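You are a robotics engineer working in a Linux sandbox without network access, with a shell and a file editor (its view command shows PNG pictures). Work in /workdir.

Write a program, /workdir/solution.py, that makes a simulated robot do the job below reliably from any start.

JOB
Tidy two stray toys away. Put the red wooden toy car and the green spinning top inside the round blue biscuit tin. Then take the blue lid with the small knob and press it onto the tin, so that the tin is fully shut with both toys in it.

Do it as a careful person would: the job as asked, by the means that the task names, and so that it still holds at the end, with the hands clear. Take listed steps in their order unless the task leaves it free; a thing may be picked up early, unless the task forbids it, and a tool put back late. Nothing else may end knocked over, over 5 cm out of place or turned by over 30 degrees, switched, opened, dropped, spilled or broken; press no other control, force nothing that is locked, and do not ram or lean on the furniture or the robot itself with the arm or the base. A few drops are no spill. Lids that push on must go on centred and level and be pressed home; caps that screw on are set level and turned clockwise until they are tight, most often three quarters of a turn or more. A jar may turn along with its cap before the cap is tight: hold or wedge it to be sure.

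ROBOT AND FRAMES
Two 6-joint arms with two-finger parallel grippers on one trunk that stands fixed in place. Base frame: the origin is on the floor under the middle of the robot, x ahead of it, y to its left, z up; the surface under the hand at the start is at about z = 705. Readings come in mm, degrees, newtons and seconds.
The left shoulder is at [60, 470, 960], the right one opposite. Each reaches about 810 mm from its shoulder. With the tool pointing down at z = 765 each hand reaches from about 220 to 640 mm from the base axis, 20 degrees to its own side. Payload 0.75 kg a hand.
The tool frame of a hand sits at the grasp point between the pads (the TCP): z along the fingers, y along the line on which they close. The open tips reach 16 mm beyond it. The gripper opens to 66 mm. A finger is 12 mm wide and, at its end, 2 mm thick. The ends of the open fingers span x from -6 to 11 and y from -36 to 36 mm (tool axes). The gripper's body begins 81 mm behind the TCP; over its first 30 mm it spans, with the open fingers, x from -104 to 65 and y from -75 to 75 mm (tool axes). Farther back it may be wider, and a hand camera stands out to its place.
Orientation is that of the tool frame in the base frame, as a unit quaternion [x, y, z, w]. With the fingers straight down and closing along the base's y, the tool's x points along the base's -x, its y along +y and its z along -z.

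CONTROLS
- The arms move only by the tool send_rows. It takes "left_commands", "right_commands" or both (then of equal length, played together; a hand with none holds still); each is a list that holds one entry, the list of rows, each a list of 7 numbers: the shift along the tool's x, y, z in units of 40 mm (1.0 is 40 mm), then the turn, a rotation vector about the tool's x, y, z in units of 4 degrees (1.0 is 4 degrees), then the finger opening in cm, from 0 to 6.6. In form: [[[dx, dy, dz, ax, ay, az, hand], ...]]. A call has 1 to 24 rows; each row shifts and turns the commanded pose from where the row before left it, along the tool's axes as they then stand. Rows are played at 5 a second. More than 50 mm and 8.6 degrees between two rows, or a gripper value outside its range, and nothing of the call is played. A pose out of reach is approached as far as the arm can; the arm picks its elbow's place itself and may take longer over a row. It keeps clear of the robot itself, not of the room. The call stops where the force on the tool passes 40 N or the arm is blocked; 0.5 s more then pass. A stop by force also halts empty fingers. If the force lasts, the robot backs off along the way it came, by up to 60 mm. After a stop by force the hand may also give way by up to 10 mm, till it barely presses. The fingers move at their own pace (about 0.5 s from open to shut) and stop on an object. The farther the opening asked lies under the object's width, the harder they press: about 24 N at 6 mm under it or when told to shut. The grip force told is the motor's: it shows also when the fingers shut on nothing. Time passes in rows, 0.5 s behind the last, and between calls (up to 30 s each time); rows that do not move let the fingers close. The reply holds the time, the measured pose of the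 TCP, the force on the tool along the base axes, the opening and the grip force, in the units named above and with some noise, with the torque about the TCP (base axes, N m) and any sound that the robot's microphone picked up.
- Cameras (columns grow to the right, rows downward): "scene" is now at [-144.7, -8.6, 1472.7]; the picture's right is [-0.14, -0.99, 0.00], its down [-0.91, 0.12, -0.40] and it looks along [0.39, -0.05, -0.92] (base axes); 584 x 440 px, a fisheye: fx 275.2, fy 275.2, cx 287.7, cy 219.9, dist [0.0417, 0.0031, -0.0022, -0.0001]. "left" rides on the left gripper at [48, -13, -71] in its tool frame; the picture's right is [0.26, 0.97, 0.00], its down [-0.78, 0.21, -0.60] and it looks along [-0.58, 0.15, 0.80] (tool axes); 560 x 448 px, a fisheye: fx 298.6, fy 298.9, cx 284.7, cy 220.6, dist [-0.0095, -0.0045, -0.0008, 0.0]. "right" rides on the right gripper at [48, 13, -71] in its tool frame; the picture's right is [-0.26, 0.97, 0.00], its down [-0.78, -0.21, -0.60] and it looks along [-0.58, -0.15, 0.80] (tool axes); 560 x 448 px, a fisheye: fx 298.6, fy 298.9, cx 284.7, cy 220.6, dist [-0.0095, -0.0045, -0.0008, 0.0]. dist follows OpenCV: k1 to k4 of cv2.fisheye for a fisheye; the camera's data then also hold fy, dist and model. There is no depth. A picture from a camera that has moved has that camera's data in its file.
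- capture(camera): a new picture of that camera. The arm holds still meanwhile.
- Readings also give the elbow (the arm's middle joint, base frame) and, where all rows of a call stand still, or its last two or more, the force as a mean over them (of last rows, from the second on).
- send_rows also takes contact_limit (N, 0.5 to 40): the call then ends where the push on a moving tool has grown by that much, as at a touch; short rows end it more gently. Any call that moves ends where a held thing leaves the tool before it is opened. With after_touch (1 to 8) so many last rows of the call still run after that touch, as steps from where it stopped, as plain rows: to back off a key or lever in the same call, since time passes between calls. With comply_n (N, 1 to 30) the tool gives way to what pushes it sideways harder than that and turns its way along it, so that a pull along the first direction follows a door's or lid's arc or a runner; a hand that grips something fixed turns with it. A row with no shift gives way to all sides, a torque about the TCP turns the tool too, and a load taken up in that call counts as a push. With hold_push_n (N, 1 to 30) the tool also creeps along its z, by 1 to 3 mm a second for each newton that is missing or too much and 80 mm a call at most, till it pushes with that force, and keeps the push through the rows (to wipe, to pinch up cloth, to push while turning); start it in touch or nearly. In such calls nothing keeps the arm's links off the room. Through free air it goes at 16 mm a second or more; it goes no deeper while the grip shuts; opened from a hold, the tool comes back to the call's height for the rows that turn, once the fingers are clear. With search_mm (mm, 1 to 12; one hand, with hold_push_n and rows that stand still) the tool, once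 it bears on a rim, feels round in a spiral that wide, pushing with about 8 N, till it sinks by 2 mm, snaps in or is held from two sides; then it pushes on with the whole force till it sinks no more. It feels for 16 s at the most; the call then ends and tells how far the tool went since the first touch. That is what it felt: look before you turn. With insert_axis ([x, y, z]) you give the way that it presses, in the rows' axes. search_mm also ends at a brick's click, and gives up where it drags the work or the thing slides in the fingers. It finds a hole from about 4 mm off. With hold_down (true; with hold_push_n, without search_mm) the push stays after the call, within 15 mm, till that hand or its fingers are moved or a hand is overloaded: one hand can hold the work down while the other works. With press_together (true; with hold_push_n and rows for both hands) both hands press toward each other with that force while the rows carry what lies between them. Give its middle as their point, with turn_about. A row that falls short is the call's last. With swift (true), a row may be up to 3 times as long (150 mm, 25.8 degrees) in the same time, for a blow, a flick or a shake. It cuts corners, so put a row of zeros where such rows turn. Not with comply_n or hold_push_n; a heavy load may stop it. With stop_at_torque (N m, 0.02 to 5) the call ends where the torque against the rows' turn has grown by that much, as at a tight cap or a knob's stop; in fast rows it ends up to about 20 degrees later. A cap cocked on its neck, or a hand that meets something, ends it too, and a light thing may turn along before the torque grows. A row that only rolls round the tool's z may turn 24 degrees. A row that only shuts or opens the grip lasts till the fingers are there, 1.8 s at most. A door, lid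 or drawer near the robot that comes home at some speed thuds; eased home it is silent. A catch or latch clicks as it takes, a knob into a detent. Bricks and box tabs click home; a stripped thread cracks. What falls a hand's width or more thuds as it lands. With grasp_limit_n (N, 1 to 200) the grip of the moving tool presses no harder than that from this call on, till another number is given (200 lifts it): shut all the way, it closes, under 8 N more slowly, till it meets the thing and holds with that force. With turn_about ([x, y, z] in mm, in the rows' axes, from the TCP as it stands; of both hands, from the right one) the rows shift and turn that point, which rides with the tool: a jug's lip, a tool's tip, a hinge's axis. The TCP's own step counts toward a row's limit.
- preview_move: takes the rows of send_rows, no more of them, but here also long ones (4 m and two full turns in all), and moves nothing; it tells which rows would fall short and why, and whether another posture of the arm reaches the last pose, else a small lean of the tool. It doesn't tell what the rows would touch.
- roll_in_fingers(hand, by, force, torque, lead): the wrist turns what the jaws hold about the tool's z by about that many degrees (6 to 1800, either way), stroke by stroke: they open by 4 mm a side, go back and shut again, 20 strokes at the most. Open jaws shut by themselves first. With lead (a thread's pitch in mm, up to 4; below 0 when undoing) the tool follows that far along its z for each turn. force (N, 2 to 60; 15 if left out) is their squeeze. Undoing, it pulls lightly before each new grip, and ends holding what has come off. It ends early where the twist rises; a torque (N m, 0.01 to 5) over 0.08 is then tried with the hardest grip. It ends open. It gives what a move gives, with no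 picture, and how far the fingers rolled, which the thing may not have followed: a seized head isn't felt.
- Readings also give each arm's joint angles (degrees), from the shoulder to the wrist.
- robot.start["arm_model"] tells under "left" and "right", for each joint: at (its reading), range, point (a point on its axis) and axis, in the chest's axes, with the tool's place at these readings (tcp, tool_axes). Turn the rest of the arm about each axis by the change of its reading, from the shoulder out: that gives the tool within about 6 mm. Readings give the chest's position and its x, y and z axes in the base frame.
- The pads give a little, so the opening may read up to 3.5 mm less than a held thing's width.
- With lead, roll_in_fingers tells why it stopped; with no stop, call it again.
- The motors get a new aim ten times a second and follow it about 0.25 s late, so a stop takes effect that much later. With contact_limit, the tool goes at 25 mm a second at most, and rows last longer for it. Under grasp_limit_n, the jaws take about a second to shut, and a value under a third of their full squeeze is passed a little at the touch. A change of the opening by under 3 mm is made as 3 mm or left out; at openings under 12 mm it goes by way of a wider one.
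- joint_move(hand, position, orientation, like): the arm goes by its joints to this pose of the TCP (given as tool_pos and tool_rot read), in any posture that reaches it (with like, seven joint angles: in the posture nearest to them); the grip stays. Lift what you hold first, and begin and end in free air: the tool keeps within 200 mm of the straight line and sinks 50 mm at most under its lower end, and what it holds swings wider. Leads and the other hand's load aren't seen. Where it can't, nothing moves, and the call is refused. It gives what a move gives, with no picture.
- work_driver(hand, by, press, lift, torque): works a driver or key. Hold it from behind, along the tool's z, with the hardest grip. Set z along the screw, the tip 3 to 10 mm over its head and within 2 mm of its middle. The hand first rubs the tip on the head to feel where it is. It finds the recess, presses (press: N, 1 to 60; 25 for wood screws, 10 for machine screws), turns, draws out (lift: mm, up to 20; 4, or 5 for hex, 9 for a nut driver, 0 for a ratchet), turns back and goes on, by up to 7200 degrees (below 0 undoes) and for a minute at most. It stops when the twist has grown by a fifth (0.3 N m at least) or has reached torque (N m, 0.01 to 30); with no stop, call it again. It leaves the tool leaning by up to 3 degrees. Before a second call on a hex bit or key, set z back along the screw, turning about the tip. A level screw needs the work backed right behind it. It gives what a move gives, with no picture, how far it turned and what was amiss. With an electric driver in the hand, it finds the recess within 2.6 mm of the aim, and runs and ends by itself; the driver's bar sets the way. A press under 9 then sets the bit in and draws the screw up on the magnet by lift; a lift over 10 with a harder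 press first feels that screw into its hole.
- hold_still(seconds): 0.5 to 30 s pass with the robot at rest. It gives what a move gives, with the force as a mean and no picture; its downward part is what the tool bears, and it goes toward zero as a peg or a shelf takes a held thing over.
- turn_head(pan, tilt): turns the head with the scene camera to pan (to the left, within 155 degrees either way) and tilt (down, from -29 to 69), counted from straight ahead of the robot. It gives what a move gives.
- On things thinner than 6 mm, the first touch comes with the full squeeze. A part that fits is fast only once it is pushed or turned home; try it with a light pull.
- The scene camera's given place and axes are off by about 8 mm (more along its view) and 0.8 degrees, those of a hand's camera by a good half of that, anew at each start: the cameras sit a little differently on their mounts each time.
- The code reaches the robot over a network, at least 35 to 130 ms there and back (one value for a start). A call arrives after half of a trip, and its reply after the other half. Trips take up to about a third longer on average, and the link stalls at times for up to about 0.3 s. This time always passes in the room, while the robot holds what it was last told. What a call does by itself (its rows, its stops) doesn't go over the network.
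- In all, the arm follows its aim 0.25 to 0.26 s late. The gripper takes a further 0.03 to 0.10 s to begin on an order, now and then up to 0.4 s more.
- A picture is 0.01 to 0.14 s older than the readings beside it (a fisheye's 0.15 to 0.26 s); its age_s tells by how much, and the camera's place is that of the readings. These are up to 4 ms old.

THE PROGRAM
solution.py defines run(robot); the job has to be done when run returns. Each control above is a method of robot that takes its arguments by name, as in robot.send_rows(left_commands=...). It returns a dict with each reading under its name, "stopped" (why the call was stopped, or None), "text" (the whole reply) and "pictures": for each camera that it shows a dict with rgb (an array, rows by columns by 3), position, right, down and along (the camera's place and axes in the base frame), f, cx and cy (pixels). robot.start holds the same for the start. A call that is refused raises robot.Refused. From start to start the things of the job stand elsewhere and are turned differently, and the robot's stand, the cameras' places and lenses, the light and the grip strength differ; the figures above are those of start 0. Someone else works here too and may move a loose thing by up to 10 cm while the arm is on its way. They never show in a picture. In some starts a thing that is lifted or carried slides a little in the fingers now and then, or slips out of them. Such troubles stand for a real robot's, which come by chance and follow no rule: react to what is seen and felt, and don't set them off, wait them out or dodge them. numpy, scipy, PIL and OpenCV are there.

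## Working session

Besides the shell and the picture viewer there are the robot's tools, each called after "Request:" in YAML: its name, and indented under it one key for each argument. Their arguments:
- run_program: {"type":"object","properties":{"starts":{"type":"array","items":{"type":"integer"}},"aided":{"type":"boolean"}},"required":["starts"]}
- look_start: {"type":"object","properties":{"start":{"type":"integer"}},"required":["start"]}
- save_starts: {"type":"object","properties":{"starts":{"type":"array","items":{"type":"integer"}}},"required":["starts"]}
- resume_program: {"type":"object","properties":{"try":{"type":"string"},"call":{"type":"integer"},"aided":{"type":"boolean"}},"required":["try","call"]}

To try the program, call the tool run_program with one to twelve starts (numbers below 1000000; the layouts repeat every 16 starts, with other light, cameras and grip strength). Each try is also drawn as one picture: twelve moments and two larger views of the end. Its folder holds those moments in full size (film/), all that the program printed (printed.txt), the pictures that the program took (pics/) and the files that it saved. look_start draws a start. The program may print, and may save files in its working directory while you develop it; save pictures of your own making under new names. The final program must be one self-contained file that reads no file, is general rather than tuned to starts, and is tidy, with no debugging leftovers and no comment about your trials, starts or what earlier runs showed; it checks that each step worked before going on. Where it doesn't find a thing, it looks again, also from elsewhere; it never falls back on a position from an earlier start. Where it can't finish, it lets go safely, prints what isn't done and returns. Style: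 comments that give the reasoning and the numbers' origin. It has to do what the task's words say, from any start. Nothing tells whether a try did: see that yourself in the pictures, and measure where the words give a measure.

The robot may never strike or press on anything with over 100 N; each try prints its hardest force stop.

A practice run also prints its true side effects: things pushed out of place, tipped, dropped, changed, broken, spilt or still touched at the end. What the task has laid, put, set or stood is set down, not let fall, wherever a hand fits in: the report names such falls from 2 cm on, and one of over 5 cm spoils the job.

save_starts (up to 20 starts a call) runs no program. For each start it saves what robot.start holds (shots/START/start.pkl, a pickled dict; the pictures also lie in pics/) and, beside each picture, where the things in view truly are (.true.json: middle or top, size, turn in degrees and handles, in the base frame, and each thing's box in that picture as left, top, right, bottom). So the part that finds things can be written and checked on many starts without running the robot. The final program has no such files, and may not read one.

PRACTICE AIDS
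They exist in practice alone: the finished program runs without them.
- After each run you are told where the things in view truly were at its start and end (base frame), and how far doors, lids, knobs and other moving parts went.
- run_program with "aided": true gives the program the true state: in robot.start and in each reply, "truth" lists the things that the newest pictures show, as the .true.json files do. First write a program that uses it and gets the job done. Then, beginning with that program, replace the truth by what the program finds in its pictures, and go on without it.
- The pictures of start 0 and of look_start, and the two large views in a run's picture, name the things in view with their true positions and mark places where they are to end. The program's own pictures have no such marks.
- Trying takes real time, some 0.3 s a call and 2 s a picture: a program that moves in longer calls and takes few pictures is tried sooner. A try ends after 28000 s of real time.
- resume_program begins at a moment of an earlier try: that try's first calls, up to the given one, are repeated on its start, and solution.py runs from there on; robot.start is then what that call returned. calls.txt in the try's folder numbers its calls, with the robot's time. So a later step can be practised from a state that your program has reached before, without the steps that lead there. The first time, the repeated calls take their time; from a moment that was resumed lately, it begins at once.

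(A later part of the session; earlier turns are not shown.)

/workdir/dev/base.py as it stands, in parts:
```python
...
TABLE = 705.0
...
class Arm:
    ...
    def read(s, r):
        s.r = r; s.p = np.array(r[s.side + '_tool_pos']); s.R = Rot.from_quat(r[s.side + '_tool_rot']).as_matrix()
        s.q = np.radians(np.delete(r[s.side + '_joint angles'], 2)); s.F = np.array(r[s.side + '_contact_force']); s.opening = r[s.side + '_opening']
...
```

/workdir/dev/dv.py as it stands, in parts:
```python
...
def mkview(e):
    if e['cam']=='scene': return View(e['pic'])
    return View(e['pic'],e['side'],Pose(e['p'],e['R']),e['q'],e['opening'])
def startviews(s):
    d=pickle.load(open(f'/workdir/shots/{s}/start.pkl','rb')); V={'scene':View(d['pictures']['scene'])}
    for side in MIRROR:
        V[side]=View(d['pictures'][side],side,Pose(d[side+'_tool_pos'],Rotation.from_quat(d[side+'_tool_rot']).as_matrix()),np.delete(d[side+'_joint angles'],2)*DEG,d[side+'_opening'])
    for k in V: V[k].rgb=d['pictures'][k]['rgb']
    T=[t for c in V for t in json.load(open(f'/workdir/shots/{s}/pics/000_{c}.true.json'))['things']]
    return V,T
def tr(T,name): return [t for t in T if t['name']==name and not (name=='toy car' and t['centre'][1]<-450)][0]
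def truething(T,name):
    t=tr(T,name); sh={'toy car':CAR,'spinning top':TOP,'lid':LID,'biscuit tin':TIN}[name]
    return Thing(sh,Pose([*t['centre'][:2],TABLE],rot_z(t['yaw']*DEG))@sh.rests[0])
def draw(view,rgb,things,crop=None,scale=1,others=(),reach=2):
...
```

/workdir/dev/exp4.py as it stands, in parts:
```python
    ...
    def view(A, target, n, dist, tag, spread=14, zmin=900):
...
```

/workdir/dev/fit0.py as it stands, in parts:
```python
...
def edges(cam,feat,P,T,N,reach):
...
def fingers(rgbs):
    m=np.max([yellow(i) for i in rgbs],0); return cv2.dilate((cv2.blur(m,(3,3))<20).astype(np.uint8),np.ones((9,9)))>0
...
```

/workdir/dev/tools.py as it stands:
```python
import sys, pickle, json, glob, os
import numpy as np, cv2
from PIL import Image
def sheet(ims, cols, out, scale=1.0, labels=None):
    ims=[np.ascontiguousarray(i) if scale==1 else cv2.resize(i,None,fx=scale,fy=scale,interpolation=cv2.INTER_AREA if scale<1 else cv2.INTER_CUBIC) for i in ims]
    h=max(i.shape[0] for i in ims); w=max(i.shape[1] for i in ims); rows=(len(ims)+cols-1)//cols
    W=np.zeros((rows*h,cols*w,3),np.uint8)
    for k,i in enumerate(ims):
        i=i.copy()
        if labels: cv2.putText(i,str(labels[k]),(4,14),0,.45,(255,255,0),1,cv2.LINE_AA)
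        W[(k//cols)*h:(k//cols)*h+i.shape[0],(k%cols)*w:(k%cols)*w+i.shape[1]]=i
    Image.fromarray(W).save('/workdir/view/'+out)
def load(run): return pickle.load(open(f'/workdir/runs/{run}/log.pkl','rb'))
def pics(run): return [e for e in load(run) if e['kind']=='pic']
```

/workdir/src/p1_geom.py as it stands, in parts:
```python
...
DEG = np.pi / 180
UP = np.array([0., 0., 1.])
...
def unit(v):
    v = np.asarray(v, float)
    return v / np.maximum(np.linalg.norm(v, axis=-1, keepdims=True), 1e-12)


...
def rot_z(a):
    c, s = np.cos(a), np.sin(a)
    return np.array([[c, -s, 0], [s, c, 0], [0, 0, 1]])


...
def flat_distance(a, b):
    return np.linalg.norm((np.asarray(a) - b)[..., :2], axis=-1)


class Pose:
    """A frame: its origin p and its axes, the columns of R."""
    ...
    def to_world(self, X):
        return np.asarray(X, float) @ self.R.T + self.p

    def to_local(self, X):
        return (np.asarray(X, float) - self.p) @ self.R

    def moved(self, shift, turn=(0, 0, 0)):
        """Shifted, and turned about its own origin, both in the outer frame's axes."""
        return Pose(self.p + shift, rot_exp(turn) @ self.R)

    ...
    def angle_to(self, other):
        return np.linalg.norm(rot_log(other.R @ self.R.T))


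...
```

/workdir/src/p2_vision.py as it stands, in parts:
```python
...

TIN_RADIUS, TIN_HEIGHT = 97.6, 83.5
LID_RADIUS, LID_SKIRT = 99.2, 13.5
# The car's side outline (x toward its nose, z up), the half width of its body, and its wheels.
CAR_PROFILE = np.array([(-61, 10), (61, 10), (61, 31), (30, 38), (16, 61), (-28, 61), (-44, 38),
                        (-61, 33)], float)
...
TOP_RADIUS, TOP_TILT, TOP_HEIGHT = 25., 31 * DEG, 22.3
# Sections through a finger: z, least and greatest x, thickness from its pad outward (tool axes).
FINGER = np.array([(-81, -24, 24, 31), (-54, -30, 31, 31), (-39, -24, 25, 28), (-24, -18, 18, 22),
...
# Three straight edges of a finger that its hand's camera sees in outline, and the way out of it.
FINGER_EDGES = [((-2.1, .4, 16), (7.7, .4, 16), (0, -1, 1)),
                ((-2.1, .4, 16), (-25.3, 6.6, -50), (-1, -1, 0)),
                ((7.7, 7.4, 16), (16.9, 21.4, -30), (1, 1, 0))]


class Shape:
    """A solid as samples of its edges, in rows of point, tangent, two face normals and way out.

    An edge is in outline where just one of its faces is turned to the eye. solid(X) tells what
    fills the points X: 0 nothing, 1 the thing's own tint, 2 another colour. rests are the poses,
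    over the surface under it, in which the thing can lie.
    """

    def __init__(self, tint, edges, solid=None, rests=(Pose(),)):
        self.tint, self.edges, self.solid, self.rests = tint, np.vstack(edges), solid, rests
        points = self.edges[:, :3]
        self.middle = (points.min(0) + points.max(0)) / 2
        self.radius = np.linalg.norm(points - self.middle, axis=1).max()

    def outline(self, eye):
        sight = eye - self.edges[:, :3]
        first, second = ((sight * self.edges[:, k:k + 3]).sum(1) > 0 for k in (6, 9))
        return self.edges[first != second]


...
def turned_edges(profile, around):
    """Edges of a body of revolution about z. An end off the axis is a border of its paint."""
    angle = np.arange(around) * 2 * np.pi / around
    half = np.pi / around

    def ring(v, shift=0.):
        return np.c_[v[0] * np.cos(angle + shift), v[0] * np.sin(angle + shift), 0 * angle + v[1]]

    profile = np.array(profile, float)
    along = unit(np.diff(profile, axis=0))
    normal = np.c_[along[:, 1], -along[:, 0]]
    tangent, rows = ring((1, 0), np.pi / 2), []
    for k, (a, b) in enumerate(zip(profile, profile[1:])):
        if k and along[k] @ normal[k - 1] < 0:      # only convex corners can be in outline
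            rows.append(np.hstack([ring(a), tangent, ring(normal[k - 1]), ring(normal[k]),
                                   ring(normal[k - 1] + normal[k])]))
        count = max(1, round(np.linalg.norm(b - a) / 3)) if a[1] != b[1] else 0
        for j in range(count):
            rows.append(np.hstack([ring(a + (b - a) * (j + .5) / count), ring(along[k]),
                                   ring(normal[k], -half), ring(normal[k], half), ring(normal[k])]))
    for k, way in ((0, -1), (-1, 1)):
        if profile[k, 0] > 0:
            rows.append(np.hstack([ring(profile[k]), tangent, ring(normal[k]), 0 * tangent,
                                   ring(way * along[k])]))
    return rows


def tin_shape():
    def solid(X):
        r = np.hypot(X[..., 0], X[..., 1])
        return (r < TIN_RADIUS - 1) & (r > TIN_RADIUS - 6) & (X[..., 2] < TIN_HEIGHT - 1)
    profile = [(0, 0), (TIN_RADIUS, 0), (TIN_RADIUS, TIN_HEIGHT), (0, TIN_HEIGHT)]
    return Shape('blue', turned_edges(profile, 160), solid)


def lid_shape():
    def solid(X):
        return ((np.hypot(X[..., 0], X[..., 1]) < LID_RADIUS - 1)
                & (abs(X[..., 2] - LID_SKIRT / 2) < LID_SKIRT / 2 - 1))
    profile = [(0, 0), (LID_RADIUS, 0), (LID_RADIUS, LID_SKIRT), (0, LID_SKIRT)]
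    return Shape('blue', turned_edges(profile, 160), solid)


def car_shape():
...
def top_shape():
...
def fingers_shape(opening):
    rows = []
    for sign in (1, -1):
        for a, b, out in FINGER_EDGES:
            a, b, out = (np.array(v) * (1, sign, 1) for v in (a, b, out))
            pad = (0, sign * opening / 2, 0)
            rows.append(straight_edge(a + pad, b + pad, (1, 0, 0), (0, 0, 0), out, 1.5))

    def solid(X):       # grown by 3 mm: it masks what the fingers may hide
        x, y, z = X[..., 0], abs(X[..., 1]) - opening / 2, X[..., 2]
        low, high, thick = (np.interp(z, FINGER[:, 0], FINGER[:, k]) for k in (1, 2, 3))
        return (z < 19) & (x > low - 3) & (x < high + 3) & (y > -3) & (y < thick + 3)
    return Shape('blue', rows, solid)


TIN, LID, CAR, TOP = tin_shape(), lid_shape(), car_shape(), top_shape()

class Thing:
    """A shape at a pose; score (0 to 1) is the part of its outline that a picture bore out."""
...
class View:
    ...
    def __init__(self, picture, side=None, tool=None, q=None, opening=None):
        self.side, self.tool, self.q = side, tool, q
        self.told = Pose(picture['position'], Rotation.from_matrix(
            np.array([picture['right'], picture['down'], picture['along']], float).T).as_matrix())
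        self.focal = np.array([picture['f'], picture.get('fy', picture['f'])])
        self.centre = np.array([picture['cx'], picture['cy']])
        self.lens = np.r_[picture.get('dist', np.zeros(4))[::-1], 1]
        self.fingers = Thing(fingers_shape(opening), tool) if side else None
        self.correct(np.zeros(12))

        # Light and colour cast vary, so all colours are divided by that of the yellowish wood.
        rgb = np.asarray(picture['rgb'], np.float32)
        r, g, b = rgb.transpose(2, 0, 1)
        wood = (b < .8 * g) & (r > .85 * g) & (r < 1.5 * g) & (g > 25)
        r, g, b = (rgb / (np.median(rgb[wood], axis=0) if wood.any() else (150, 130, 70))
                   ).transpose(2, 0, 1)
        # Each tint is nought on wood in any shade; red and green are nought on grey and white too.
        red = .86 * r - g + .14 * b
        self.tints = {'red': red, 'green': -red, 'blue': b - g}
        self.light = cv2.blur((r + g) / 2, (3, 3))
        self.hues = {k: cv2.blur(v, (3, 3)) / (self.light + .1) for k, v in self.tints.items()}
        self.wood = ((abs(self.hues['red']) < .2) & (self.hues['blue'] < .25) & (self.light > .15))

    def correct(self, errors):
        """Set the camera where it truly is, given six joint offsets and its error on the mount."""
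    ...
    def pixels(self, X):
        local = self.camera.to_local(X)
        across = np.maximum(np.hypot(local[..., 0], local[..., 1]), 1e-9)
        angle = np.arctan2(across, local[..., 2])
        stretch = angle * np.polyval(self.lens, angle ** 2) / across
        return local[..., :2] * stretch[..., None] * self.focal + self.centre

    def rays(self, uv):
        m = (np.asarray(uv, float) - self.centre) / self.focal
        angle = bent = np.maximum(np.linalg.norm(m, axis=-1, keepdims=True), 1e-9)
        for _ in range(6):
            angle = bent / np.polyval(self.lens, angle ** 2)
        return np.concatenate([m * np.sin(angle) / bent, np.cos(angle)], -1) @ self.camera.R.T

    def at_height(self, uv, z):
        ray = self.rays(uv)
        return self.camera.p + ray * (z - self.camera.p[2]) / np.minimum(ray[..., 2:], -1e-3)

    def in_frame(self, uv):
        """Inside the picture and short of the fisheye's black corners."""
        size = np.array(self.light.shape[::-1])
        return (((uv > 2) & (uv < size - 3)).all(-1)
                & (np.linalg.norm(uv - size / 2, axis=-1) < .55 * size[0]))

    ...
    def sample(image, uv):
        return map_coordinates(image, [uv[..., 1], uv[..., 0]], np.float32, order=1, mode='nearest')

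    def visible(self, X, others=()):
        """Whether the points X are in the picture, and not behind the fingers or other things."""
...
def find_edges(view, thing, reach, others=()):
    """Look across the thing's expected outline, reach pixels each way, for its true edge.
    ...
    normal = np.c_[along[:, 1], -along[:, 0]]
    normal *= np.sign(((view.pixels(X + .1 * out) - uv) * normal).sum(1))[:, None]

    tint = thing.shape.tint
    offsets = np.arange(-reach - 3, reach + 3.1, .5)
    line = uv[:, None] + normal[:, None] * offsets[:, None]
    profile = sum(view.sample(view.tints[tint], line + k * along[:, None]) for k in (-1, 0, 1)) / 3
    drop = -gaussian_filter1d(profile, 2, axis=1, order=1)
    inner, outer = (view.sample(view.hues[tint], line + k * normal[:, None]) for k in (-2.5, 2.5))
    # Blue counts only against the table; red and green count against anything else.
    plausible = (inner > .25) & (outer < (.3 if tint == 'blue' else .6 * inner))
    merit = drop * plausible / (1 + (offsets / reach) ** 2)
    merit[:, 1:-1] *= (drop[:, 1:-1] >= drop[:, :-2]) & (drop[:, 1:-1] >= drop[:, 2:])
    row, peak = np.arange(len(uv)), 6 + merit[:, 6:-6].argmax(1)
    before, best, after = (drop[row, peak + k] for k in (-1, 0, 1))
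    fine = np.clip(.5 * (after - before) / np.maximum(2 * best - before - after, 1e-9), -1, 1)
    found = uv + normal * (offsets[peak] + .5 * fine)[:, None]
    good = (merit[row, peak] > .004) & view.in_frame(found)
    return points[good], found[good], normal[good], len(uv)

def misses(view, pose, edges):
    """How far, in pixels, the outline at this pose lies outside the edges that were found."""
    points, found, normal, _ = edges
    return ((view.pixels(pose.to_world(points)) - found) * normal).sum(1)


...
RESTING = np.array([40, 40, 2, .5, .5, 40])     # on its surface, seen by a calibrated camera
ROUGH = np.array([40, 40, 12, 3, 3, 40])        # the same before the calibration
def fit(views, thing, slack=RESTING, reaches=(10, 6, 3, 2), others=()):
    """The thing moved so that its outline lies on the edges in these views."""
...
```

View /workdir/view/a.png

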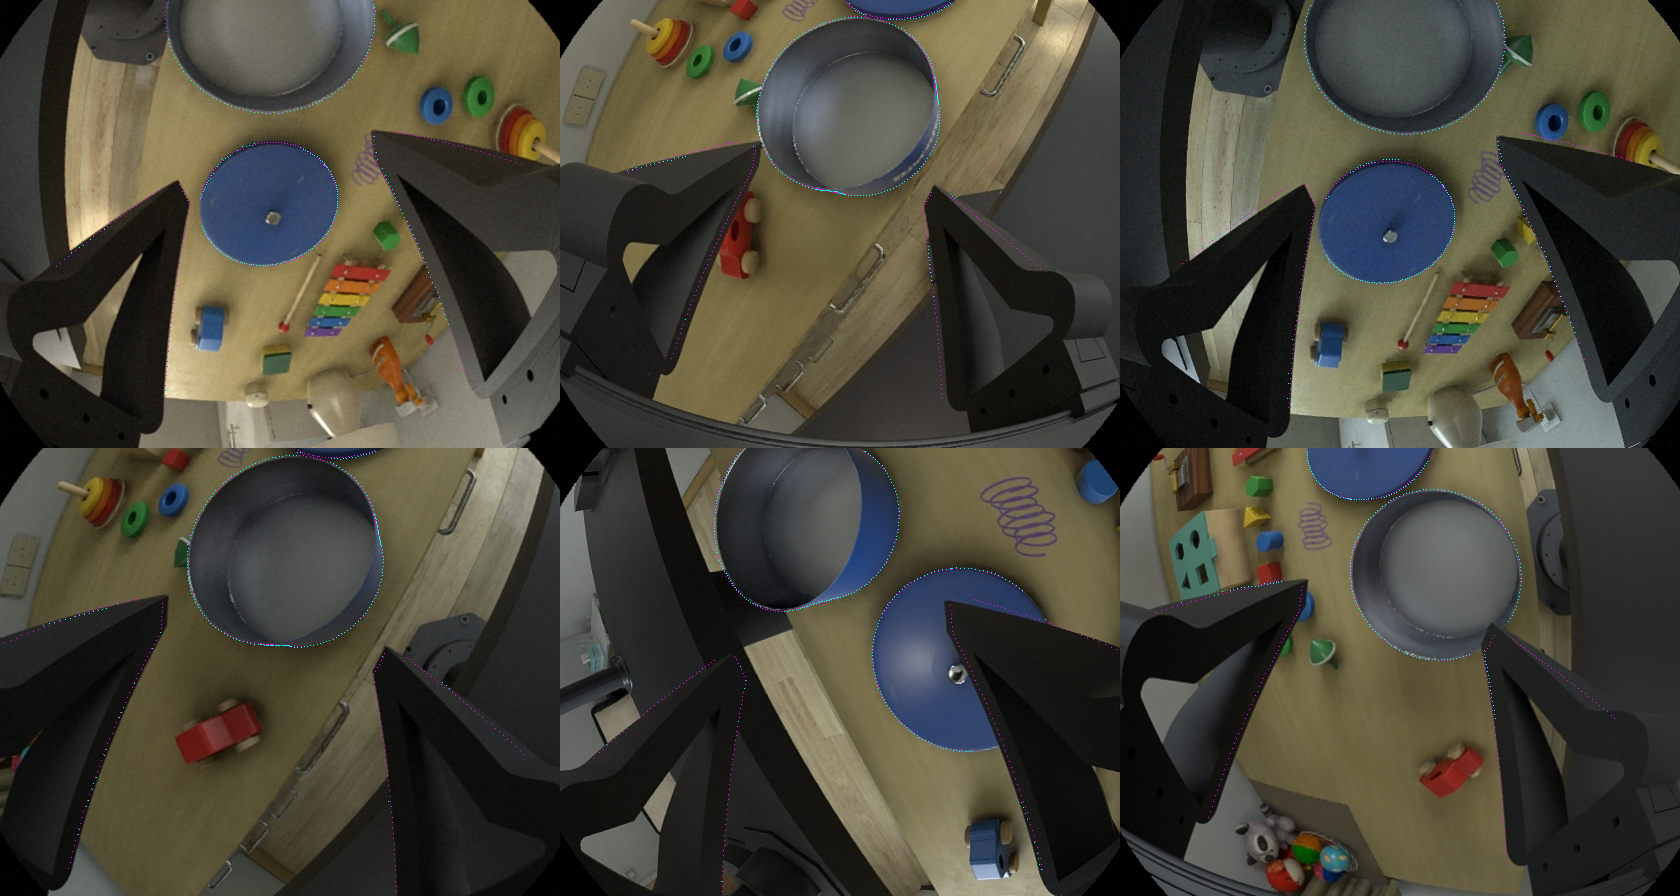

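```bash
cd /workdir; python3 - <<'E'
s=open('src/p2_vision.py').read()
s=s.replace("""        self.tints = {'red': red, 'green': -red, 'blue': b - g}""","""        self.tints = {'red': red, 'green': -red, 'blue': b - g, 'grey': .55 * b - g}""")
s=s.replace("""    return Shape('blue', rows, solid)


TIN""","""    return Shape('grey', rows, solid)


TIN""")
s=s.replace("""    inner, outer = (view.sample(view.hues[tint], line + k * normal[:, None]) for k in (-2.5, 2.5))
    # Blue counts only against the table; red and green count against anything else.
    plausible = (inner > .25) & (outer < (.3 if tint == 'blue' else .6 * inner))
""","""    inside, outside = line - 2.5 * normal[:, None], line + 2.5 * normal[:, None]
    if tint in ('red', 'green'):        # these stand out from anything
        hue = view.sample(view.hues[tint], inside)
        plausible = (hue > .25) & (view.sample(view.hues[tint], outside) < .6 * hue)
    else:                               # blue and grey are told only from the wood
        plausible = (view.sample(view.wood, inside) < .5) & (view.sample(view.wood, outside) > .5)
""")
s=s.replace("""        self.wood = ((abs(self.hues['red']) < .2) & (self.hues['blue'] < .25) & (self.light > .15))""",
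"""        self.wood = np.float32((abs(self.hues['red']) < .2) & (self.hues['blue'] < .28)
                               & (self.hues['grey'] < -.2))""")
s=s.replace("((-2.1, .4, 16), (-25.3, 6.6, -50), (-1, -1, 0))","((-2.1, .4, 16), (-18.3, 4.7, -30), (-1, -1, 0))").replace("((7.7, 7.4, 16), (16.9, 21.4, -30), (1, 1, 0))","((7.7, 3, 16), (14.9, 18.4, -20), (1, 1, 0))")
open('src/p2_vision.py','w').write(s)
E
cd dev; cat > dims2.py <<'E'
from dv import *
import dv
Z=pickle.load(open('Z.pkl','rb')); PRI=np.array([.7,.6,.7,3,2,3,6,6,8,.45,.45,.45])
S=[]
for (run,side),z in Z.items():
    P=pics(run); T=[t for e in P for t in e['truth']]
    es=[e for e in P if e['side']==side and e['tag'] in('cal','fing','half')]
    S.append([z.copy(),es,[mkview(e) for e in es],[truething(T,'biscuit tin'),truething(T,'lid')],np.zeros(4)])
g0=np.array([-2.1,7.7,.4,-18.3,4.7,3,14.9,18.4,16,7.7, 97.6,83.5,99.2,13.5,0]); g=g0.copy()
gp=np.array([2,2,2,5,5,3,5,5,.3,3, 2,2,2,2,1.])
def setg(g):
    a,b,y0,cx,cy,t,d,e,zt,b2=g[:10]
    dv.FINGER_EDGES[:]=[((a,y0,zt),(b,y0,zt),(0,-1,1)),((a,y0,zt),(cx,cy,-30),(-1,-1,0)),((b2,t,zt),(d,e,-20),(1,1,0))]
    dv.TIN_RADIUS,dv.TIN_HEIGHT,dv.LID_RADIUS,dv.LID_SKIRT=g[10:14]
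def basis(shape_fn):
    return shape_fn().edges[:,:3]
for reach in (6,4,3,2,2):
    setg(g); E=[]
    for z,es,vs,things,dxy in S:
        things[0].shape,things[1].shape=tin_shape(),lid_shape(); EE=[]
        for v,e in zip(vs,es):
            v.fingers.shape=fingers_shape(e['opening']); v.correct(z); row=[]
            for k,t in enumerate([v.fingers]+(things if e['tag']=='cal' else [])):
                tt=t if k==0 else Thing(t.shape,t.pose.moved([*dxy[2*k-2:2*k],0]))
                pts,f,n,_=find_edges(v,tt,reach,[o for o in things if o is not t] if k else ())
                B=np.zeros((len(pts),3,len(g)))
                if k==0:
                    sg=np.sign(pts[:,1]); loc=np.c_[pts[:,0],abs(pts[:,1])-e['opening']/2,pts[:,2]]
                    segs=[(np.array(a,float),np.array(b,float)) for a,b,_ in dv.FINGER_EDGES]
                    u=np.array([((loc-a)@(b-a))/((b-a)@(b-a)) for a,b in segs]); dist=np.array([np.linalg.norm(a+u[i][:,None]*(b-a)-loc,axis=1) for i,(a,b) in enumerate(segs)]); w=dist.argmin(0); uu=u[w,np.arange(len(w))]
                    for j in range(10):
                        g2=g.copy(); g2[j]+=1; setg(g2); s2=[(np.array(a,float),np.array(b,float)) for a,b,_ in dv.FINGER_EDGES]
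                        B[:,:,j]=np.array([s2[i][0]+x*(s2[i][1]-s2[i][0]) for i,x in zip(w,uu)]).reshape(-1,3)-loc; B[:,1,j]*=sg
                    setg(g)
                else:
                    B[:,:2,8+2*k]=unit(pts[:,:2]); B[:,2,9+2*k]=pts[:,2]/g[9+2*k]
                row.append((k,t,pts,f,n,B))
            EE.append(row)
        E.append(EE)
    gl=g.copy()
    def one(i,g,z,dxy):
        out=[]
        for v,row in zip(S[i][2],E[i]):
            v.correct(z)
            for k,t,pts,f,n,B in row:
                pose=t.pose if k==0 else t.pose.moved([*dxy[2*k-2:2*k],0])
                out.append(misses(v,pose,(pts+B@(g-gl),f,n,0))+g[14])
        return np.concatenate(out)
    for it in range(2):
        N=len(g)+16*len(S); H=np.zeros((N,N)); G=np.zeros(N); rs=[]
        for i,s in enumerate(S):
            x=np.r_[g,s[0],s[4]]; f=lambda x:one(i,x[:15],x[15:27],x[27:]); r=f(x); J=np.array([(f(x+d)-r)/1e-4 for d in np.eye(31)*1e-4]).T
            w=1/(1+(r/(reach/4))**2)/1.5**2; idx=np.r_[np.arange(15),15+16*i+np.arange(16)]; H[np.ix_(idx,idx)]+=J.T@(J*w[:,None]); G[idx]+=J.T@(w*r); rs.append(r)
        pr=np.r_[gp,np.tile(np.r_[PRI,[.3]*4],len(S))]; x=np.r_[g-g0,np.concatenate([np.r_[s[0],s[4]] for s in S])]
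        x-=np.linalg.solve(H+np.diag(pr**-2),G+x*pr**-2); g=g0+x[:15]
        for i,s in enumerate(S): s[0],s[4]=x[15+16*i:27+16*i],x[27+16*i:31+16*i]
    print(reach,g.round(2).tolist(),np.median(abs(np.concatenate(rs))).round(3))
for k,s,EE in zip(Z,S,E):
    print(k,s[0].round(2).tolist(),s[4].round(1),sum(len(r[0][2]) for r in EE)//len(EE),np.median(abs(np.concatenate([misses(v,v.fingers.pose,(r[0][2]+r[0][5]@(g-gl),r[0][3],r[0][4],0))+g[14] for v,r in zip(s[2],EE)]))).round(2)); Z[k]=s[0]
pickle.dump(Z,open('Z.pkl','wb'))
E
time python3 dims2.py
```

```text
6 [-2.68, 7.44, 0.15, -18.95, 4.8, 7.61, 14.21, 19.6, 15.74, 5.9, 99.01, 83.95, 100.37, 13.3, -0.45] 0.339
4 [-2.6, 7.86, 0.08, -18.71, 4.6, 7.13, 14.51, 19.07, 15.97, 6.09, 99.05, 84.03, 100.43, 13.19, -0.45] 0.325
3 [-2.6, 7.72, 0.04, -18.85, 4.61, 7.15, 14.33, 19.72, 16.06, 6.11, 99.06, 84.0, 100.44, 13.13, -0.45] 0.319
2 [-2.53, 7.68, -0.04, -19.14, 4.67, 6.6, 14.15, 20.3, 16.13, 6.31, 99.04, 83.95, 100.43, 13.1, -0.46] 0.312
2 [-2.51, 7.66, -0.05, -19.31, 4.72, 5.94, 13.95, 20.94, 16.14, 6.59, 99.06, 83.98, 100.44, 13.13, -0.47] 0.305
('003_start2', 'right') [0.23, 0.24, 0.18, -0.93, -0.94, -1.7, -2.55, 2.24, 0.22, -0.45, -0.69, 0.57] [-0.7 -0.4  0.2 -0.3] 11 0.37
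('003_start2', 'left') [0.04, 0.55, -0.61, -0.7, 0.99, 1.88, 5.11, -1.78, -12.39, 0.02, -0.04, -0.39] [-0.3  0.1  0.   0.2] 17 0.41
('003_start8', 'right') [0.15, 0.19, 0.42, 1.4, -2.38, -1.3, -1.74, 0.56, -2.89, -0.24, -0.1, -0.05] [0.6 0.9 0.5 0.3] 28 0.46
('003_start8', 'left') [-0.21, 0.25, 0.15, -0.12, 0.27, -2.18, -2.54, 3.49, 9.83, -0.26, 0.1, -0.14] [-0.2  0.2 -0.1  0.3] 27 0.47
('005_start10', 'right') [-1.3, 0.11, -0.44, 3.14, 1.35, -2.19, -2.21, 0.78, 10.71, -0.35, 0.39, 0.01] [-0.1  0.6  0.1 -0.4] 32 0.69
('005_start10', 'left') [1.13, 0.69, -0.7, -4.65, 1.23, -5.56, -1.62, 1.62, -5.24, -0.16, 0.04, -0.72] [-0.3  0.6  0.   0. ] 20 0.89
real	0m18.379s
user	0m22.845s
sys	0m1.601s
```

```bash
cd /workdir/dev; python3 - <<'E'
from dv import *
import dv
Z=pickle.load(open('Z.pkl','rb'))
dv.FINGER_EDGES[:]=[((-2.5,0,16),(7.7,0,16),(0,-1,1)),((-2.5,0,16),(-19.3,4.7,-30),(-1,-1,0)),((6.6,6,16),(14,21,-20),(1,1,0))]
P=pics('005_start10'); ims=[]
for side in MIRROR:
    e=[e for e in P if e['side']==side and e['tag']=='fing'][0]; v=mkview(e); v.correct(Z['005_start10',side])
    for s in (1,-1):
        c=v.fingers.pose.to_world([0,s*33,0]); ims.append(draw(v,e['pic']['rgb'],[v.fingers],(c,65),3,reach=4))
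    print(len(find_edges(v,v.fingers,4)[0]),len(v.fingers.shape.edges))
    ims.append(np.repeat((cv2.resize(v.wood,(390,312))*255).astype(np.uint8)[...,None],3,2))
sheet(ims,3,'a.png')
E
```

```text
52 132
6 132
```

View /workdir/view/a.png

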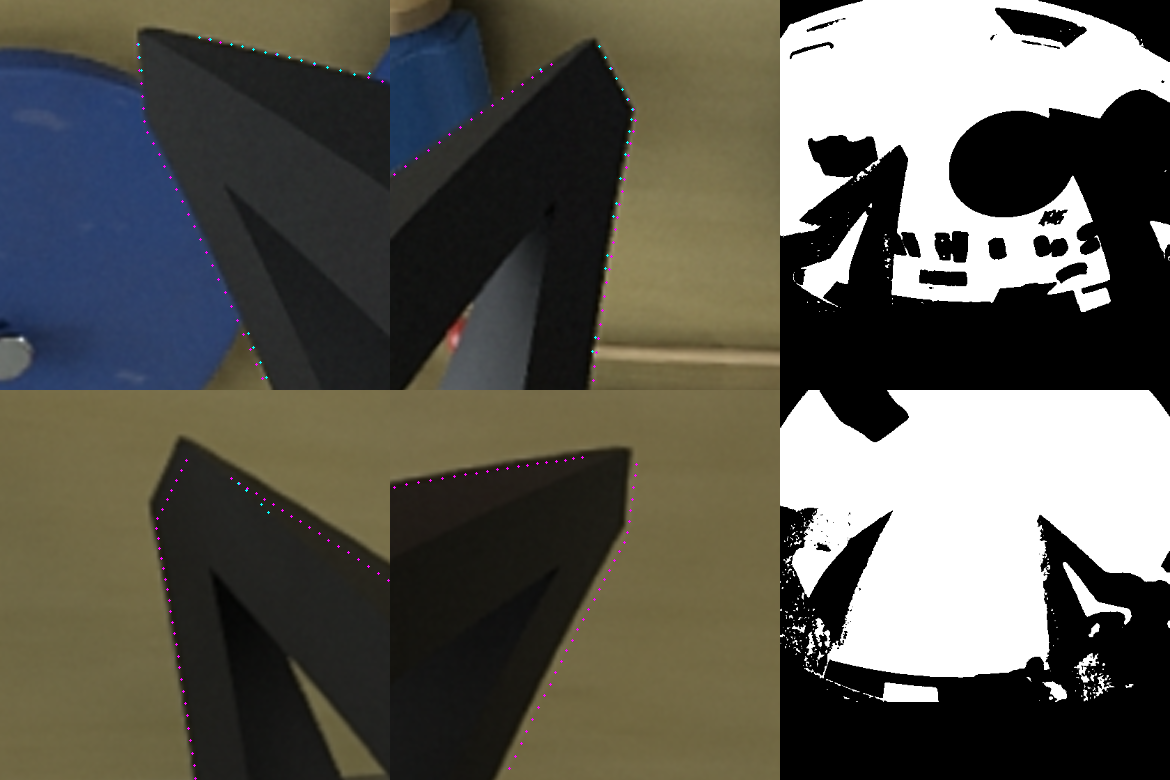

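```bash
cd /workdir; python3 - <<'E'
s=open('src/p2_vision.py').read()
s=s.replace(""", 'grey': .55 * b - g}""",""", 'dark': -g}""")
s=s.replace("Shape('grey'","Shape('dark'")
s=s.replace("""    else:                               # blue and grey are told only from the wood
        plausible = (view.sample(view.wood, inside) < .5) & (view.sample(view.wood, outside) > .5)
""","""    else:                               # these are told only from the wood
        plausible = (view.sample(view.wood, outside) > .5) & (
            view.sample(view.wood, inside) < .5 if tint == 'blue' else
            view.sample(view.light, inside) < .75 * view.sample(view.light, outside))
""")
s=s.replace("""        self.wood = np.float32((abs(self.hues['red']) < .2) & (self.hues['blue'] < .28)
                               & (self.hues['grey'] < -.2))""","""        self.wood = np.float32((abs(self.hues['red']) < .2) & (self.hues['blue'] < .28)
                               & (self.light > .25))""")
open('src/p2_vision.py','w').write(s)
E
cd dev; sed -i 's/for reach in (6,4,3,2,2)/for reach in (8,6,4,3,2,2)/; s/g0=np.array(\[-2.1,7.7,.4,-18.3,4.7,3,14.9,18.4,16,7.7,/g0=np.array([-2.5,7.7,0,-19,4.7,4,14.,20,16,7.,/' dims2.py; python3 dims2.py
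```

```text
8 [-1.76, 8.7, -0.24, -18.08, 4.39, 4.39, 15.3, 17.97, 15.37, 7.51, 99.1, 83.86, 100.42, 13.15, -0.49] 0.421
6 [-1.67, 9.42, -0.25, -18.09, 4.43, 4.1, 15.43, 17.72, 15.4, 7.63, 99.08, 83.95, 100.42, 13.13, -0.48] 0.406
4 [-1.68, 7.94, -0.25, -18.15, 4.45, 3.95, 15.45, 17.65, 15.5, 7.64, 99.03, 83.95, 100.39, 13.04, -0.46] 0.39
3 [-1.72, 7.7, -0.25, -18.27, 4.48, 3.86, 15.48, 17.56, 15.62, 7.64, 98.99, 83.9, 100.36, 12.96, -0.45] 0.376
2 [-1.79, 7.68, -0.27, -18.3, 4.45, 3.73, 15.48, 17.59, 15.77, 7.67, 98.96, 83.83, 100.33, 12.89, -0.44] 0.359
2 [-1.81, 7.69, -0.28, -18.25, 4.41, 3.46, 15.45, 17.66, 15.79, 7.77, 98.96, 83.84, 100.34, 12.89, -0.45] 0.35
('003_start2', 'right') [0.25, 0.22, 0.2, -0.95, -0.95, -1.36, -3.49, 1.96, 0.57, -0.46, -0.56, 0.27] [-0.6 -0.6  0.2 -0.1] 73 0.7
('003_start2', 'left') [0.03, 0.57, -0.62, -0.69, 0.99, 2.05, 5.13, -1.45, -12.08, 0.04, -0.05, -0.2] [-0.3  0.1  0.   0.2] 69 0.59
('003_start8', 'right') [0.14, -0.26, 0.82, 1.4, -2.54, -1.03, -0.9, 0.16, -0.28, -0.23, -0.26, -0.33] [0.7 0.8 0.6 0.5] 67 0.66
('003_start8', 'left') [-0.21, 0.25, 0.16, -0.13, 0.27, -2.26, -2.37, 3.83, 10.33, -0.21, 0.06, -0.2] [-0.2  0.2 -0.2  0.3] 61 0.6
('005_start10', 'right') [-1.3, 0.08, -0.41, 3.13, 1.32, -2.25, -1.97, 0.7, 11.33, -0.37, 0.33, 0.06] [ 0.   0.5  0.1 -0.3] 58 0.71
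('005_start10', 'left') [1.12, 0.95, -0.93, -4.66, 1.33, -4.24, -1.21, 4.31, -6.61, 0.08, 0.01, 0.64] [-0.4  0.8 -0.1  0.1] 81 0.56
```

```bash
cd /workdir; python3 - <<'E'
s=open('src/p2_vision.py').read()
s=s.replace("TIN_RADIUS, TIN_HEIGHT = 97.6, 83.5","TIN_RADIUS, TIN_HEIGHT = 98.5, 83.8").replace("LID_RADIUS, LID_SKIRT = 99.2, 13.5","LID_RADIUS, LID_SKIRT = 99.9, 13.")
a=s.index("FINGER_EDGES = "); b=s.index("\n\n\nclass Shape")
s=s[:a]+"""FINGER_EDGES = [((-1.7, -.1, 15.8), (7.6, -.1, 15.8), (0, -1, 1)),
                ((-1.7, -.1, 15.8), (-18.2, 4.5, -30), (-1, -1, 0)),
                ((7.6, 3.4, 15.8), (15.3, 17.6, -20), (1, 1, 0))]"""+s[b:]
open('src/p2_vision.py','w').write(s)
E
cd dev; cat > dims3.py <<'E'
from dv import *
import dv
from scipy.spatial import cKDTree
from scipy.optimize import least_squares
Z=pickle.load(open('Z.pkl','rb')); z=Z['005_start10','left']; P=pics('005_start10'); T=[t for e in P for t in e['truth']]
ims=[]
def carset(g):
    dv.CAR_PROFILE=np.array([(g[0],g[1]),(g[2],g[1]),(g[2],g[3]),g[4:6],g[6:8],(g[8],g[7]),g[9:11],(g[0],g[11])]); dv.CAR_HALF_WIDTH=g[12]; return car_shape()
def topset(g):
    dv.TOP_CONE=np.array([(g[0],g[1]),(g[2],7),(g[3],15),(g[4],23),(0,g[5])]); dv.TOP_STEM=np.array([(0,g[6]),(g[7],g[6]),(g[7],g[8]),(g[9],-5),(g[10],-g[1])]); dv.TOP_TILT=g[11]*DEG; dv.TOP_HEIGHT=g[12]; return top_shape()
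for tag,name,setter,g0 in [('car','toy car',carset,np.array([-61,10,61,31,30,38,16,61,-28,-44,38,33,20.])),('top','spinning top',topset,np.array([24.8,1.7,22,16,8,29,-43,4,-12,20,24.5,31,22.3]))]:
    es=[e for e in P if e['tag']==tag]; vs=[mkview(e) for e in es]; [v.correct(z) for v in vs]; t=tr(T,name); n=len(g0)
    def thing(x,i): 
        sh=setter(x[:n]) if i is None else i[0]
        return Thing(sh,Pose([t['centre'][0]+x[n],t['centre'][1]+x[n+1],TABLE],rot_z((t['yaw']+x[n+2])*DEG))@sh.rests[0])
    x=np.r_[g0,0,0,0.]; sh0=np.zeros((len(vs),3))
    for reach in (10,6,4,3,3):
        th=thing(x,None); ths=[fit([v],th,np.array([.7,.7,.7,.1,.1,.1]),(reach,)) if reach<6 else th for v in vs]; sh0=[a.p-th.p for a in ths]
        E=[find_edges(v,a,reach)[1] for v,a in zip(vs,ths)]
        def res(x):
            th=thing(x,None); out=[]
            for v,e,s in zip(vs,E,sh0):
                pose=th.pose.moved(s); ed=th.shape.outline(pose.to_local(v.camera.p)); X=pose.to_world(ed[:,:3]); u=v.pixels(X); al=unit(v.pixels(X+.1*ed[:,3:6]@pose.R.T)-u); nn=np.c_[al[:,1],-al[:,0]]
                nn*=np.sign(((v.pixels(X+.1*ed[:,12:]@pose.R.T)-u)*nn).sum(1))[:,None]
                k=cKDTree(u).query(e)[1]; out.append(((u[k]-e)*nn[k]).sum(1))
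            return np.concatenate(out)
        for it in range(2):
            r=res(x); J=np.array([np.clip((res(x+d)-res(x-d))/.6,-4,4) for d in np.eye(len(x))*.3]).T; w=1/(1+(r/(reach/4))**2); pr=np.r_[[3.]*n,1 if tag=='car' else 9,1 if tag=='car' else 9,2]
            x=x-np.linalg.solve(J.T@(J*w[:,None])+np.diag(pr**-2),J.T@(w*r)+(x-np.r_[g0,0,0,0])*pr**-2)
    print(tag,x.round(1).tolist(),np.median(abs(res(x))).round(2),len(r))
    th=thing(x,None)
    for v,e in list(zip(vs,es))[:4]:
        f=fit([v],th); print('  ',(f.p-th.p).round(1),round(f.score,2)); ims.append(cv2.resize(draw(v,e['pic']['rgb'],[f],(th.middle,100 if tag=='car' else 70),3),(400,400),interpolation=cv2.INTER_AREA))
sheet(ims,4,'a.png')
E
time python3 dims3.py
```

```text
car [-61.1, 8.1, 61.6, 25.3, 30.8, 33.7, 14.2, 58.1, -30.2, -48.8, 34.8, 28.9, 18.6, -1.3, 2.9, -0.1] 0.25 1160
   [-1.  -0.2 -0. ] 0.87
   [-1.3 -1.1 -0.1] 0.98
   [0.4 0.  0.1] 0.71
   [1.1 2.4 0.6] 1.0
top [24.0, 2.2, 20.8, 16.0, 8.3, 31.3, -41.7, 4.1, -12.0, 25.0, 24.1, 28.8, 22.2, -0.9, -0.6, 2.3] 0.31 994
   [0.  0.4 0.5] 0.82
   [-0.5  0.1 -0.2] 0.82
   [ 2.4 -3.3 -1.2] 0.46
   [-0.3 -0.2 -0. ] 0.77
real	0m9.462s
user	0m9.244s
sys	0m0.428s
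```

View /workdir/view/a.png

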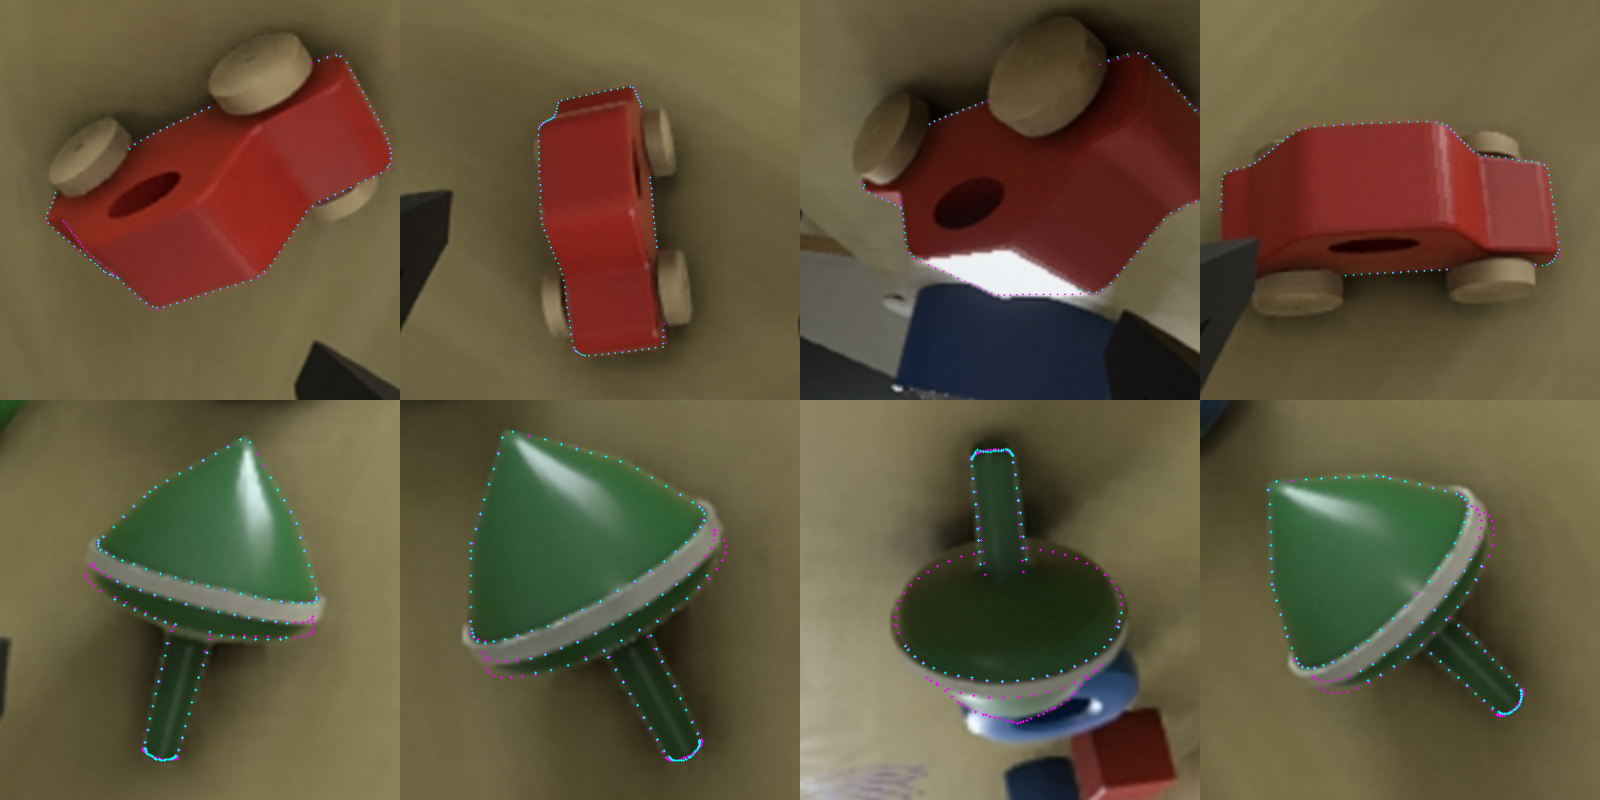

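```bash
cd /workdir
python3 - <<'E'
s=open('src/p2_vision.py').read()
a=s.index("CAR_PROFILE = "); b=s.index("# Sections through a finger")
s=s[:a]+"""CAR_PROFILE = np.array([(-61.3, 9), (61.3, 9), (61.3, 26.5), (30.8, 35), (14.2, 59.5), (-30.2, 59.5),
                        (-48.8, 36), (-61.3, 30)])
CAR_HALF_WIDTH, WHEEL_X, WHEEL_RADIUS, WHEEL_OUTSIDE = 18.8, 36., 16., 31.
# The top's two green parts as (radius, distance along its axis from the middle of the white band).
TOP_CONE = np.array([(24, 2.2), (21.2, 7), (16, 15), (8.3, 23), (0, 31.3)])
TOP_STEM = np.array([(0, -41.7), (4.1, -41.7), (4.1, -12), (21, -5.5), (24, -2.2)])
TOP_RADIUS, TOP_TILT, TOP_HEIGHT = 25., 29.5 * DEG, 22.5
"""+s[b:]
s=s.replace("""                                   ring(normal[k - 1] + normal[k])]))
""","""                                   ring(normal[k - 1] + normal[k])])[::max(1, int(20 / a[0]))])
""")
s=s.replace("plausible = (hue > .25) &","plausible = (hue > .17) &")
s+='''

# ---------------------------------------------------------------- searching a picture

def find_round(view, shape, floor=TABLE, near=None, within=160., slack=RESTING, others=()):
    """The tin or the lid, standing at the height floor; None if the picture doesn't show it.

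    The picture is mapped onto the plane of the thing's upper face. There the lid is a blue disc
    and the tin's mouth a metal-grey one; the best matches of such a disc are fitted.
    """
    radius, height = (TIN_RADIUS, TIN_HEIGHT) if shape is TIN else (LID_RADIUS, LID_SKIRT)
    step = 6.
    x, y = np.meshgrid(np.arange(60, 860, step), np.arange(-720, 720, step), indexing='ij')
    plane = np.stack([x, y, 0 * x + floor + height], -1)
    uv = view.pixels(plane)
    blue, light = view.sample(view.hues['blue'], uv), view.sample(view.light, uv)
    match = (blue > .35) & (blue < 1.7) & (light > .25) if shape is TIN else blue > 1.3
    match[match] = view.visible(plane[match])
    r = step * np.hypot(*np.ogrid[-22:23, -22:23])
    disc, ring = r < radius - 5, (r > radius + 5) & (r < radius + 30)
    merit = cv2.filter2D(np.float32(match), -1, np.float32(disc / disc.sum() - ring / ring.sum()),
                         borderType=cv2.BORDER_CONSTANT)
    merit[(x < 160) | (x > 760)] = 0
    if near is not None:
        merit[flat_distance(plane, near) > within] = 0
    best = None
    for _ in range(3):
        peak = np.unravel_index(merit.argmax(), merit.shape)
        if merit[peak] < .2:
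            break
        merit[flat_distance(plane, plane[peak]) < 80] = 0
        wide = view.focal[0] * 25 / np.linalg.norm(plane[peak] - view.camera.p)     # 25 mm
        thing = fit([view], Thing(shape, Pose(plane[peak] - height * UP)), slack,
                    (round(wide), round(wide * .7), round(wide * .4) + 1, 4, 2), others)
        if thing.score > (best.score if best else .3):
            best = thing
    return best


def likeness(view, thing, uv, tinted, pale):
    """How well the thing's drawing matches the tinted pixels among uv, and its drawing."""
    shape = thing.shape
    depth = np.linalg.norm(thing.middle - view.camera.p) + np.linspace(-1, 1, 48) * shape.radius
    filled = thing.solid(view.camera.p + view.rays(uv)[:, None] * depth[:, None])
    drawn = filled[np.arange(len(uv)), (filled > 0).argmax(1)]
    overlap = ((drawn == 1) & tinted).sum() / max(((drawn == 1) | tinted).sum(), 1)
    # Only the top has a white band, which tells it from green blocks and rings.
    if shape is TOP and (drawn == 2).sum() > 5:
        overlap *= .7 + .3 * min(1, 2 * pale[drawn == 2].mean())
    return overlap, drawn == 1


def find_toy(view, shape, floor=TABLE, near=None, within=160., slack=RESTING, others=()):
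    """The car or the top, lying at the height floor; None if the picture doesn't show it.

    Each patch of the toy's tint and about its size is compared with drawings of the toy, turned
    every way; the best drawings are fitted to the edges.
    """
    tinted = view.hues[shape.tint] > (.45 if shape is CAR else .22)
    closed = cv2.dilate(np.uint8(tinted), np.ones((5, 5), np.uint8))    # bridges the white band
    count, labels = cv2.connectedComponents(closed)
    pale = (view.hues['blue'] > .2) & (view.light > .5) & ~tinted
    best = None
    for label in range(1, count):
        patch = np.argwhere((labels == label) & tinted)[:, ::-1]
        if len(patch) < 25:
            continue
        spot = view.at_height(patch.mean(0), floor + 25)
        scale = np.linalg.norm(spot - view.camera.p) / view.focal[0]    # mm per pixel
        area = len(patch) * scale ** 2 / (4500 if shape is CAR else 1700)
        on_table = 180 < spot[0] < 720 and abs(spot[1]) < 620
        if not (on_table and .25 < area < 2.2) or (
                near is not None and flat_distance(spot, near) > within):
            continue
        grid = np.linspace(-1.25, 1.25, 36) * shape.radius / scale
        uv = (patch.mean(0) + np.stack(np.meshgrid(grid, grid), -1).reshape(-1, 2)).round()
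        uv = uv[view.in_frame(uv)]
        uv = uv[view.visible(view.at_height(uv, floor + 25), others)]
        column, row = uv.astype(int).T
        seen = tinted[row, column] & (labels[row, column] == label)
        if seen.sum() < 10:
            continue
        for rest in shape.rests:
            guesses = []
            for yaw in np.arange(0, 360, 30) * DEG:
                thing = Thing(shape, Pose((*spot[:2], floor), rot_z(yaw)) @ rest)
                drawn = likeness(view, thing, uv, seen, pale[row, column])[1]
                if drawn.any():
                    thing.pose.p += np.subtract(*view.at_height(
                        [uv[seen].mean(0), uv[drawn].mean(0)], floor + 25))
                    guesses.append((likeness(view, thing, uv, seen, pale[row, column])[0], thing))
            for overlap, thing in sorted(guesses, key=lambda g: -g[0])[:3]:
                if overlap > .4:
                    wide = max(2, round(8 / scale))
                    thing = fit([view], thing, slack, (wide, wide, max(2, wide // 2), 2), others)
                    overlap = likeness(view, thing, uv, seen, pale[row, column])[0]
                    thing.score = (2 * overlap + thing.score) / 3 - .04 * (rest is not shape.rests[0])
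                    if thing.score > (best.score if best else .5):
                        best = thing
            if best and best.score > .8:
                break
    return best


def find(view, shape, **where):
    return (find_round if shape in (TIN, LID) else find_toy)(view, shape, **where)
'''
open('src/p2_vision.py','w').write(s)
E
cd dev; cat > test_find.py <<'E'
from dv import *
import time
for s in (list(map(int,sys.argv[1:])) or range(16)):
    V,T=startviews(s); line=f'{s:2d} '; t0=time.time()
    for cam,v in V.items():
        line+='|'+cam[0]+' '; others=[]
        for name in ['biscuit tin','lid','toy car','spinning top']:
            t=truething(T,name); f=find(v,t.shape,slack=ROUGH,others=others)
            vis=v.visible(t.pose.to_world(t.shape.edges[::7,:3]),others).mean()
            if f is None: line+=f'--({vis:.1f}) '; continue
            if t.shape is TIN: others=[f]
            d=flat_distance(f.p,t.p); line+=f'{d:.0f}'+(f'/{f.pose.angle_to(t.pose)/DEG:.0f}' if t.shape in(CAR,TOP) else '')+f':{f.score*100:.0f}'+('!! ' if d>55 else ' ')
    print(line,round(time.time()-t0,1))
E
python3 test_find.py
```

```text
 0 |s 14:55 15:93 10/3:89 341/1:67!! |r --(0.1) --(0.6) 623/178:61!! 132/104:93!! |l --(0.5) 17:60 8/3:97 6/4:92  4.6
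 1 |s 5:50 11:95 15/3:95 261/134:69!! |r 22:100 21:94 23/2:98 18/7:87 |l --(0.6) 38:37 25/4:96 --(0.0)  4.4
 2 |s 12:90 15:100 18/1:94 342/152:66!! |r 13:98 19:96 7/1:98 120/73:84!! |l 7:82 --(0.2) 11/2:98 160/160:58!!  4.7
 3 |s 5:75 3:90 13/4:89 115/130:73!! |r 21:50 15:90 35/2:95 99/110:80!! |l --(0.8) 30:41 30/5:96 101/167:93!!  5.0
 4 |s 7:95 10:95 6/1:89 334/151:72!! |r --(0.7) 36:82 11/5:93 325/156:66!! |l 16:80 --(0.2) 16/3:97 9/6:84  4.8
 5 |s 15:83 19:100 21/2:89 338/60:71!! |r --(0.7) 9:98 35/176:90 86/51:77!! |l --(0.8) 42:58 46/4:95 29/3:78  5.2
 6 |s 17:57 21:86 29/2:96 28/6:70 |r 18:80 16:94 557/152:60!! 11/7:84 |l 21:80 36:79 20/5:93 158/74:56!!  4.7
 7 |s 28:59 --(1.0) 34/2:93 166/102:85!! |r 15:99 25:94 10/3:97 156/112:86!! |l --(0.8) 27:63 8/3:97 9/4:80  3.8
 8 |s 9:83 11:100 12/1:88 5/2:72 |r 29:97 33:85 30/4:98 137/101:82!! |l --(0.8) 25:30 10/178:99 10/6:89  3.2
 9 |s --(1.0) 14:100 9/4:95 107/176:77!! |r 5:100 2:85 13/8:89 106/107:82!! |l 21:88 26:79 15/3:96 21/3:82  3.2
10 |s 14:66 13:89 12/5:94 98/101:74!! |r 20:45 --(0.9) 10/91:72 156/37:86!! |l --(0.6) --(0.5) 44/7:96 --(0.0)  3.3
11 |s 13:59 14:97 19/1:93 124/40:76!! |r 4:99 6:100 12/1:96 5/3:78 |l 277:72!! 22:76 15/1:72 184/1:79!!  4.5
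12 |s --(1.0) 13:99 14/2:94 10/7:71 |r 14:99 --(1.0) 9/1:89 362/96:72!! |l 22:84 29:89 20/4:94 24/3:91  3.7
13 |s 22:72 26:90 25/180:88 117/8:80!! |r 16:99 8:100 590/160:61!! 22/3:90 |l 5:82 6:83 5/2:96 5/2:87  3.9
14 |s 15:61 9:92 9/1:94 86/2:72!! |r 20:99 17:100 566/49:58!! 15/4:82 |l 13:74 25:93 2/4:93 --(0.1)  3.7
15 |s 13:47 15:99 12/1:94 269/180:64!! |r --(0.2) 34:100 644/147:62!! 94/160:88!! |l --(0.7) 20:43 4/2:95 159/130:60!!  3.1
```

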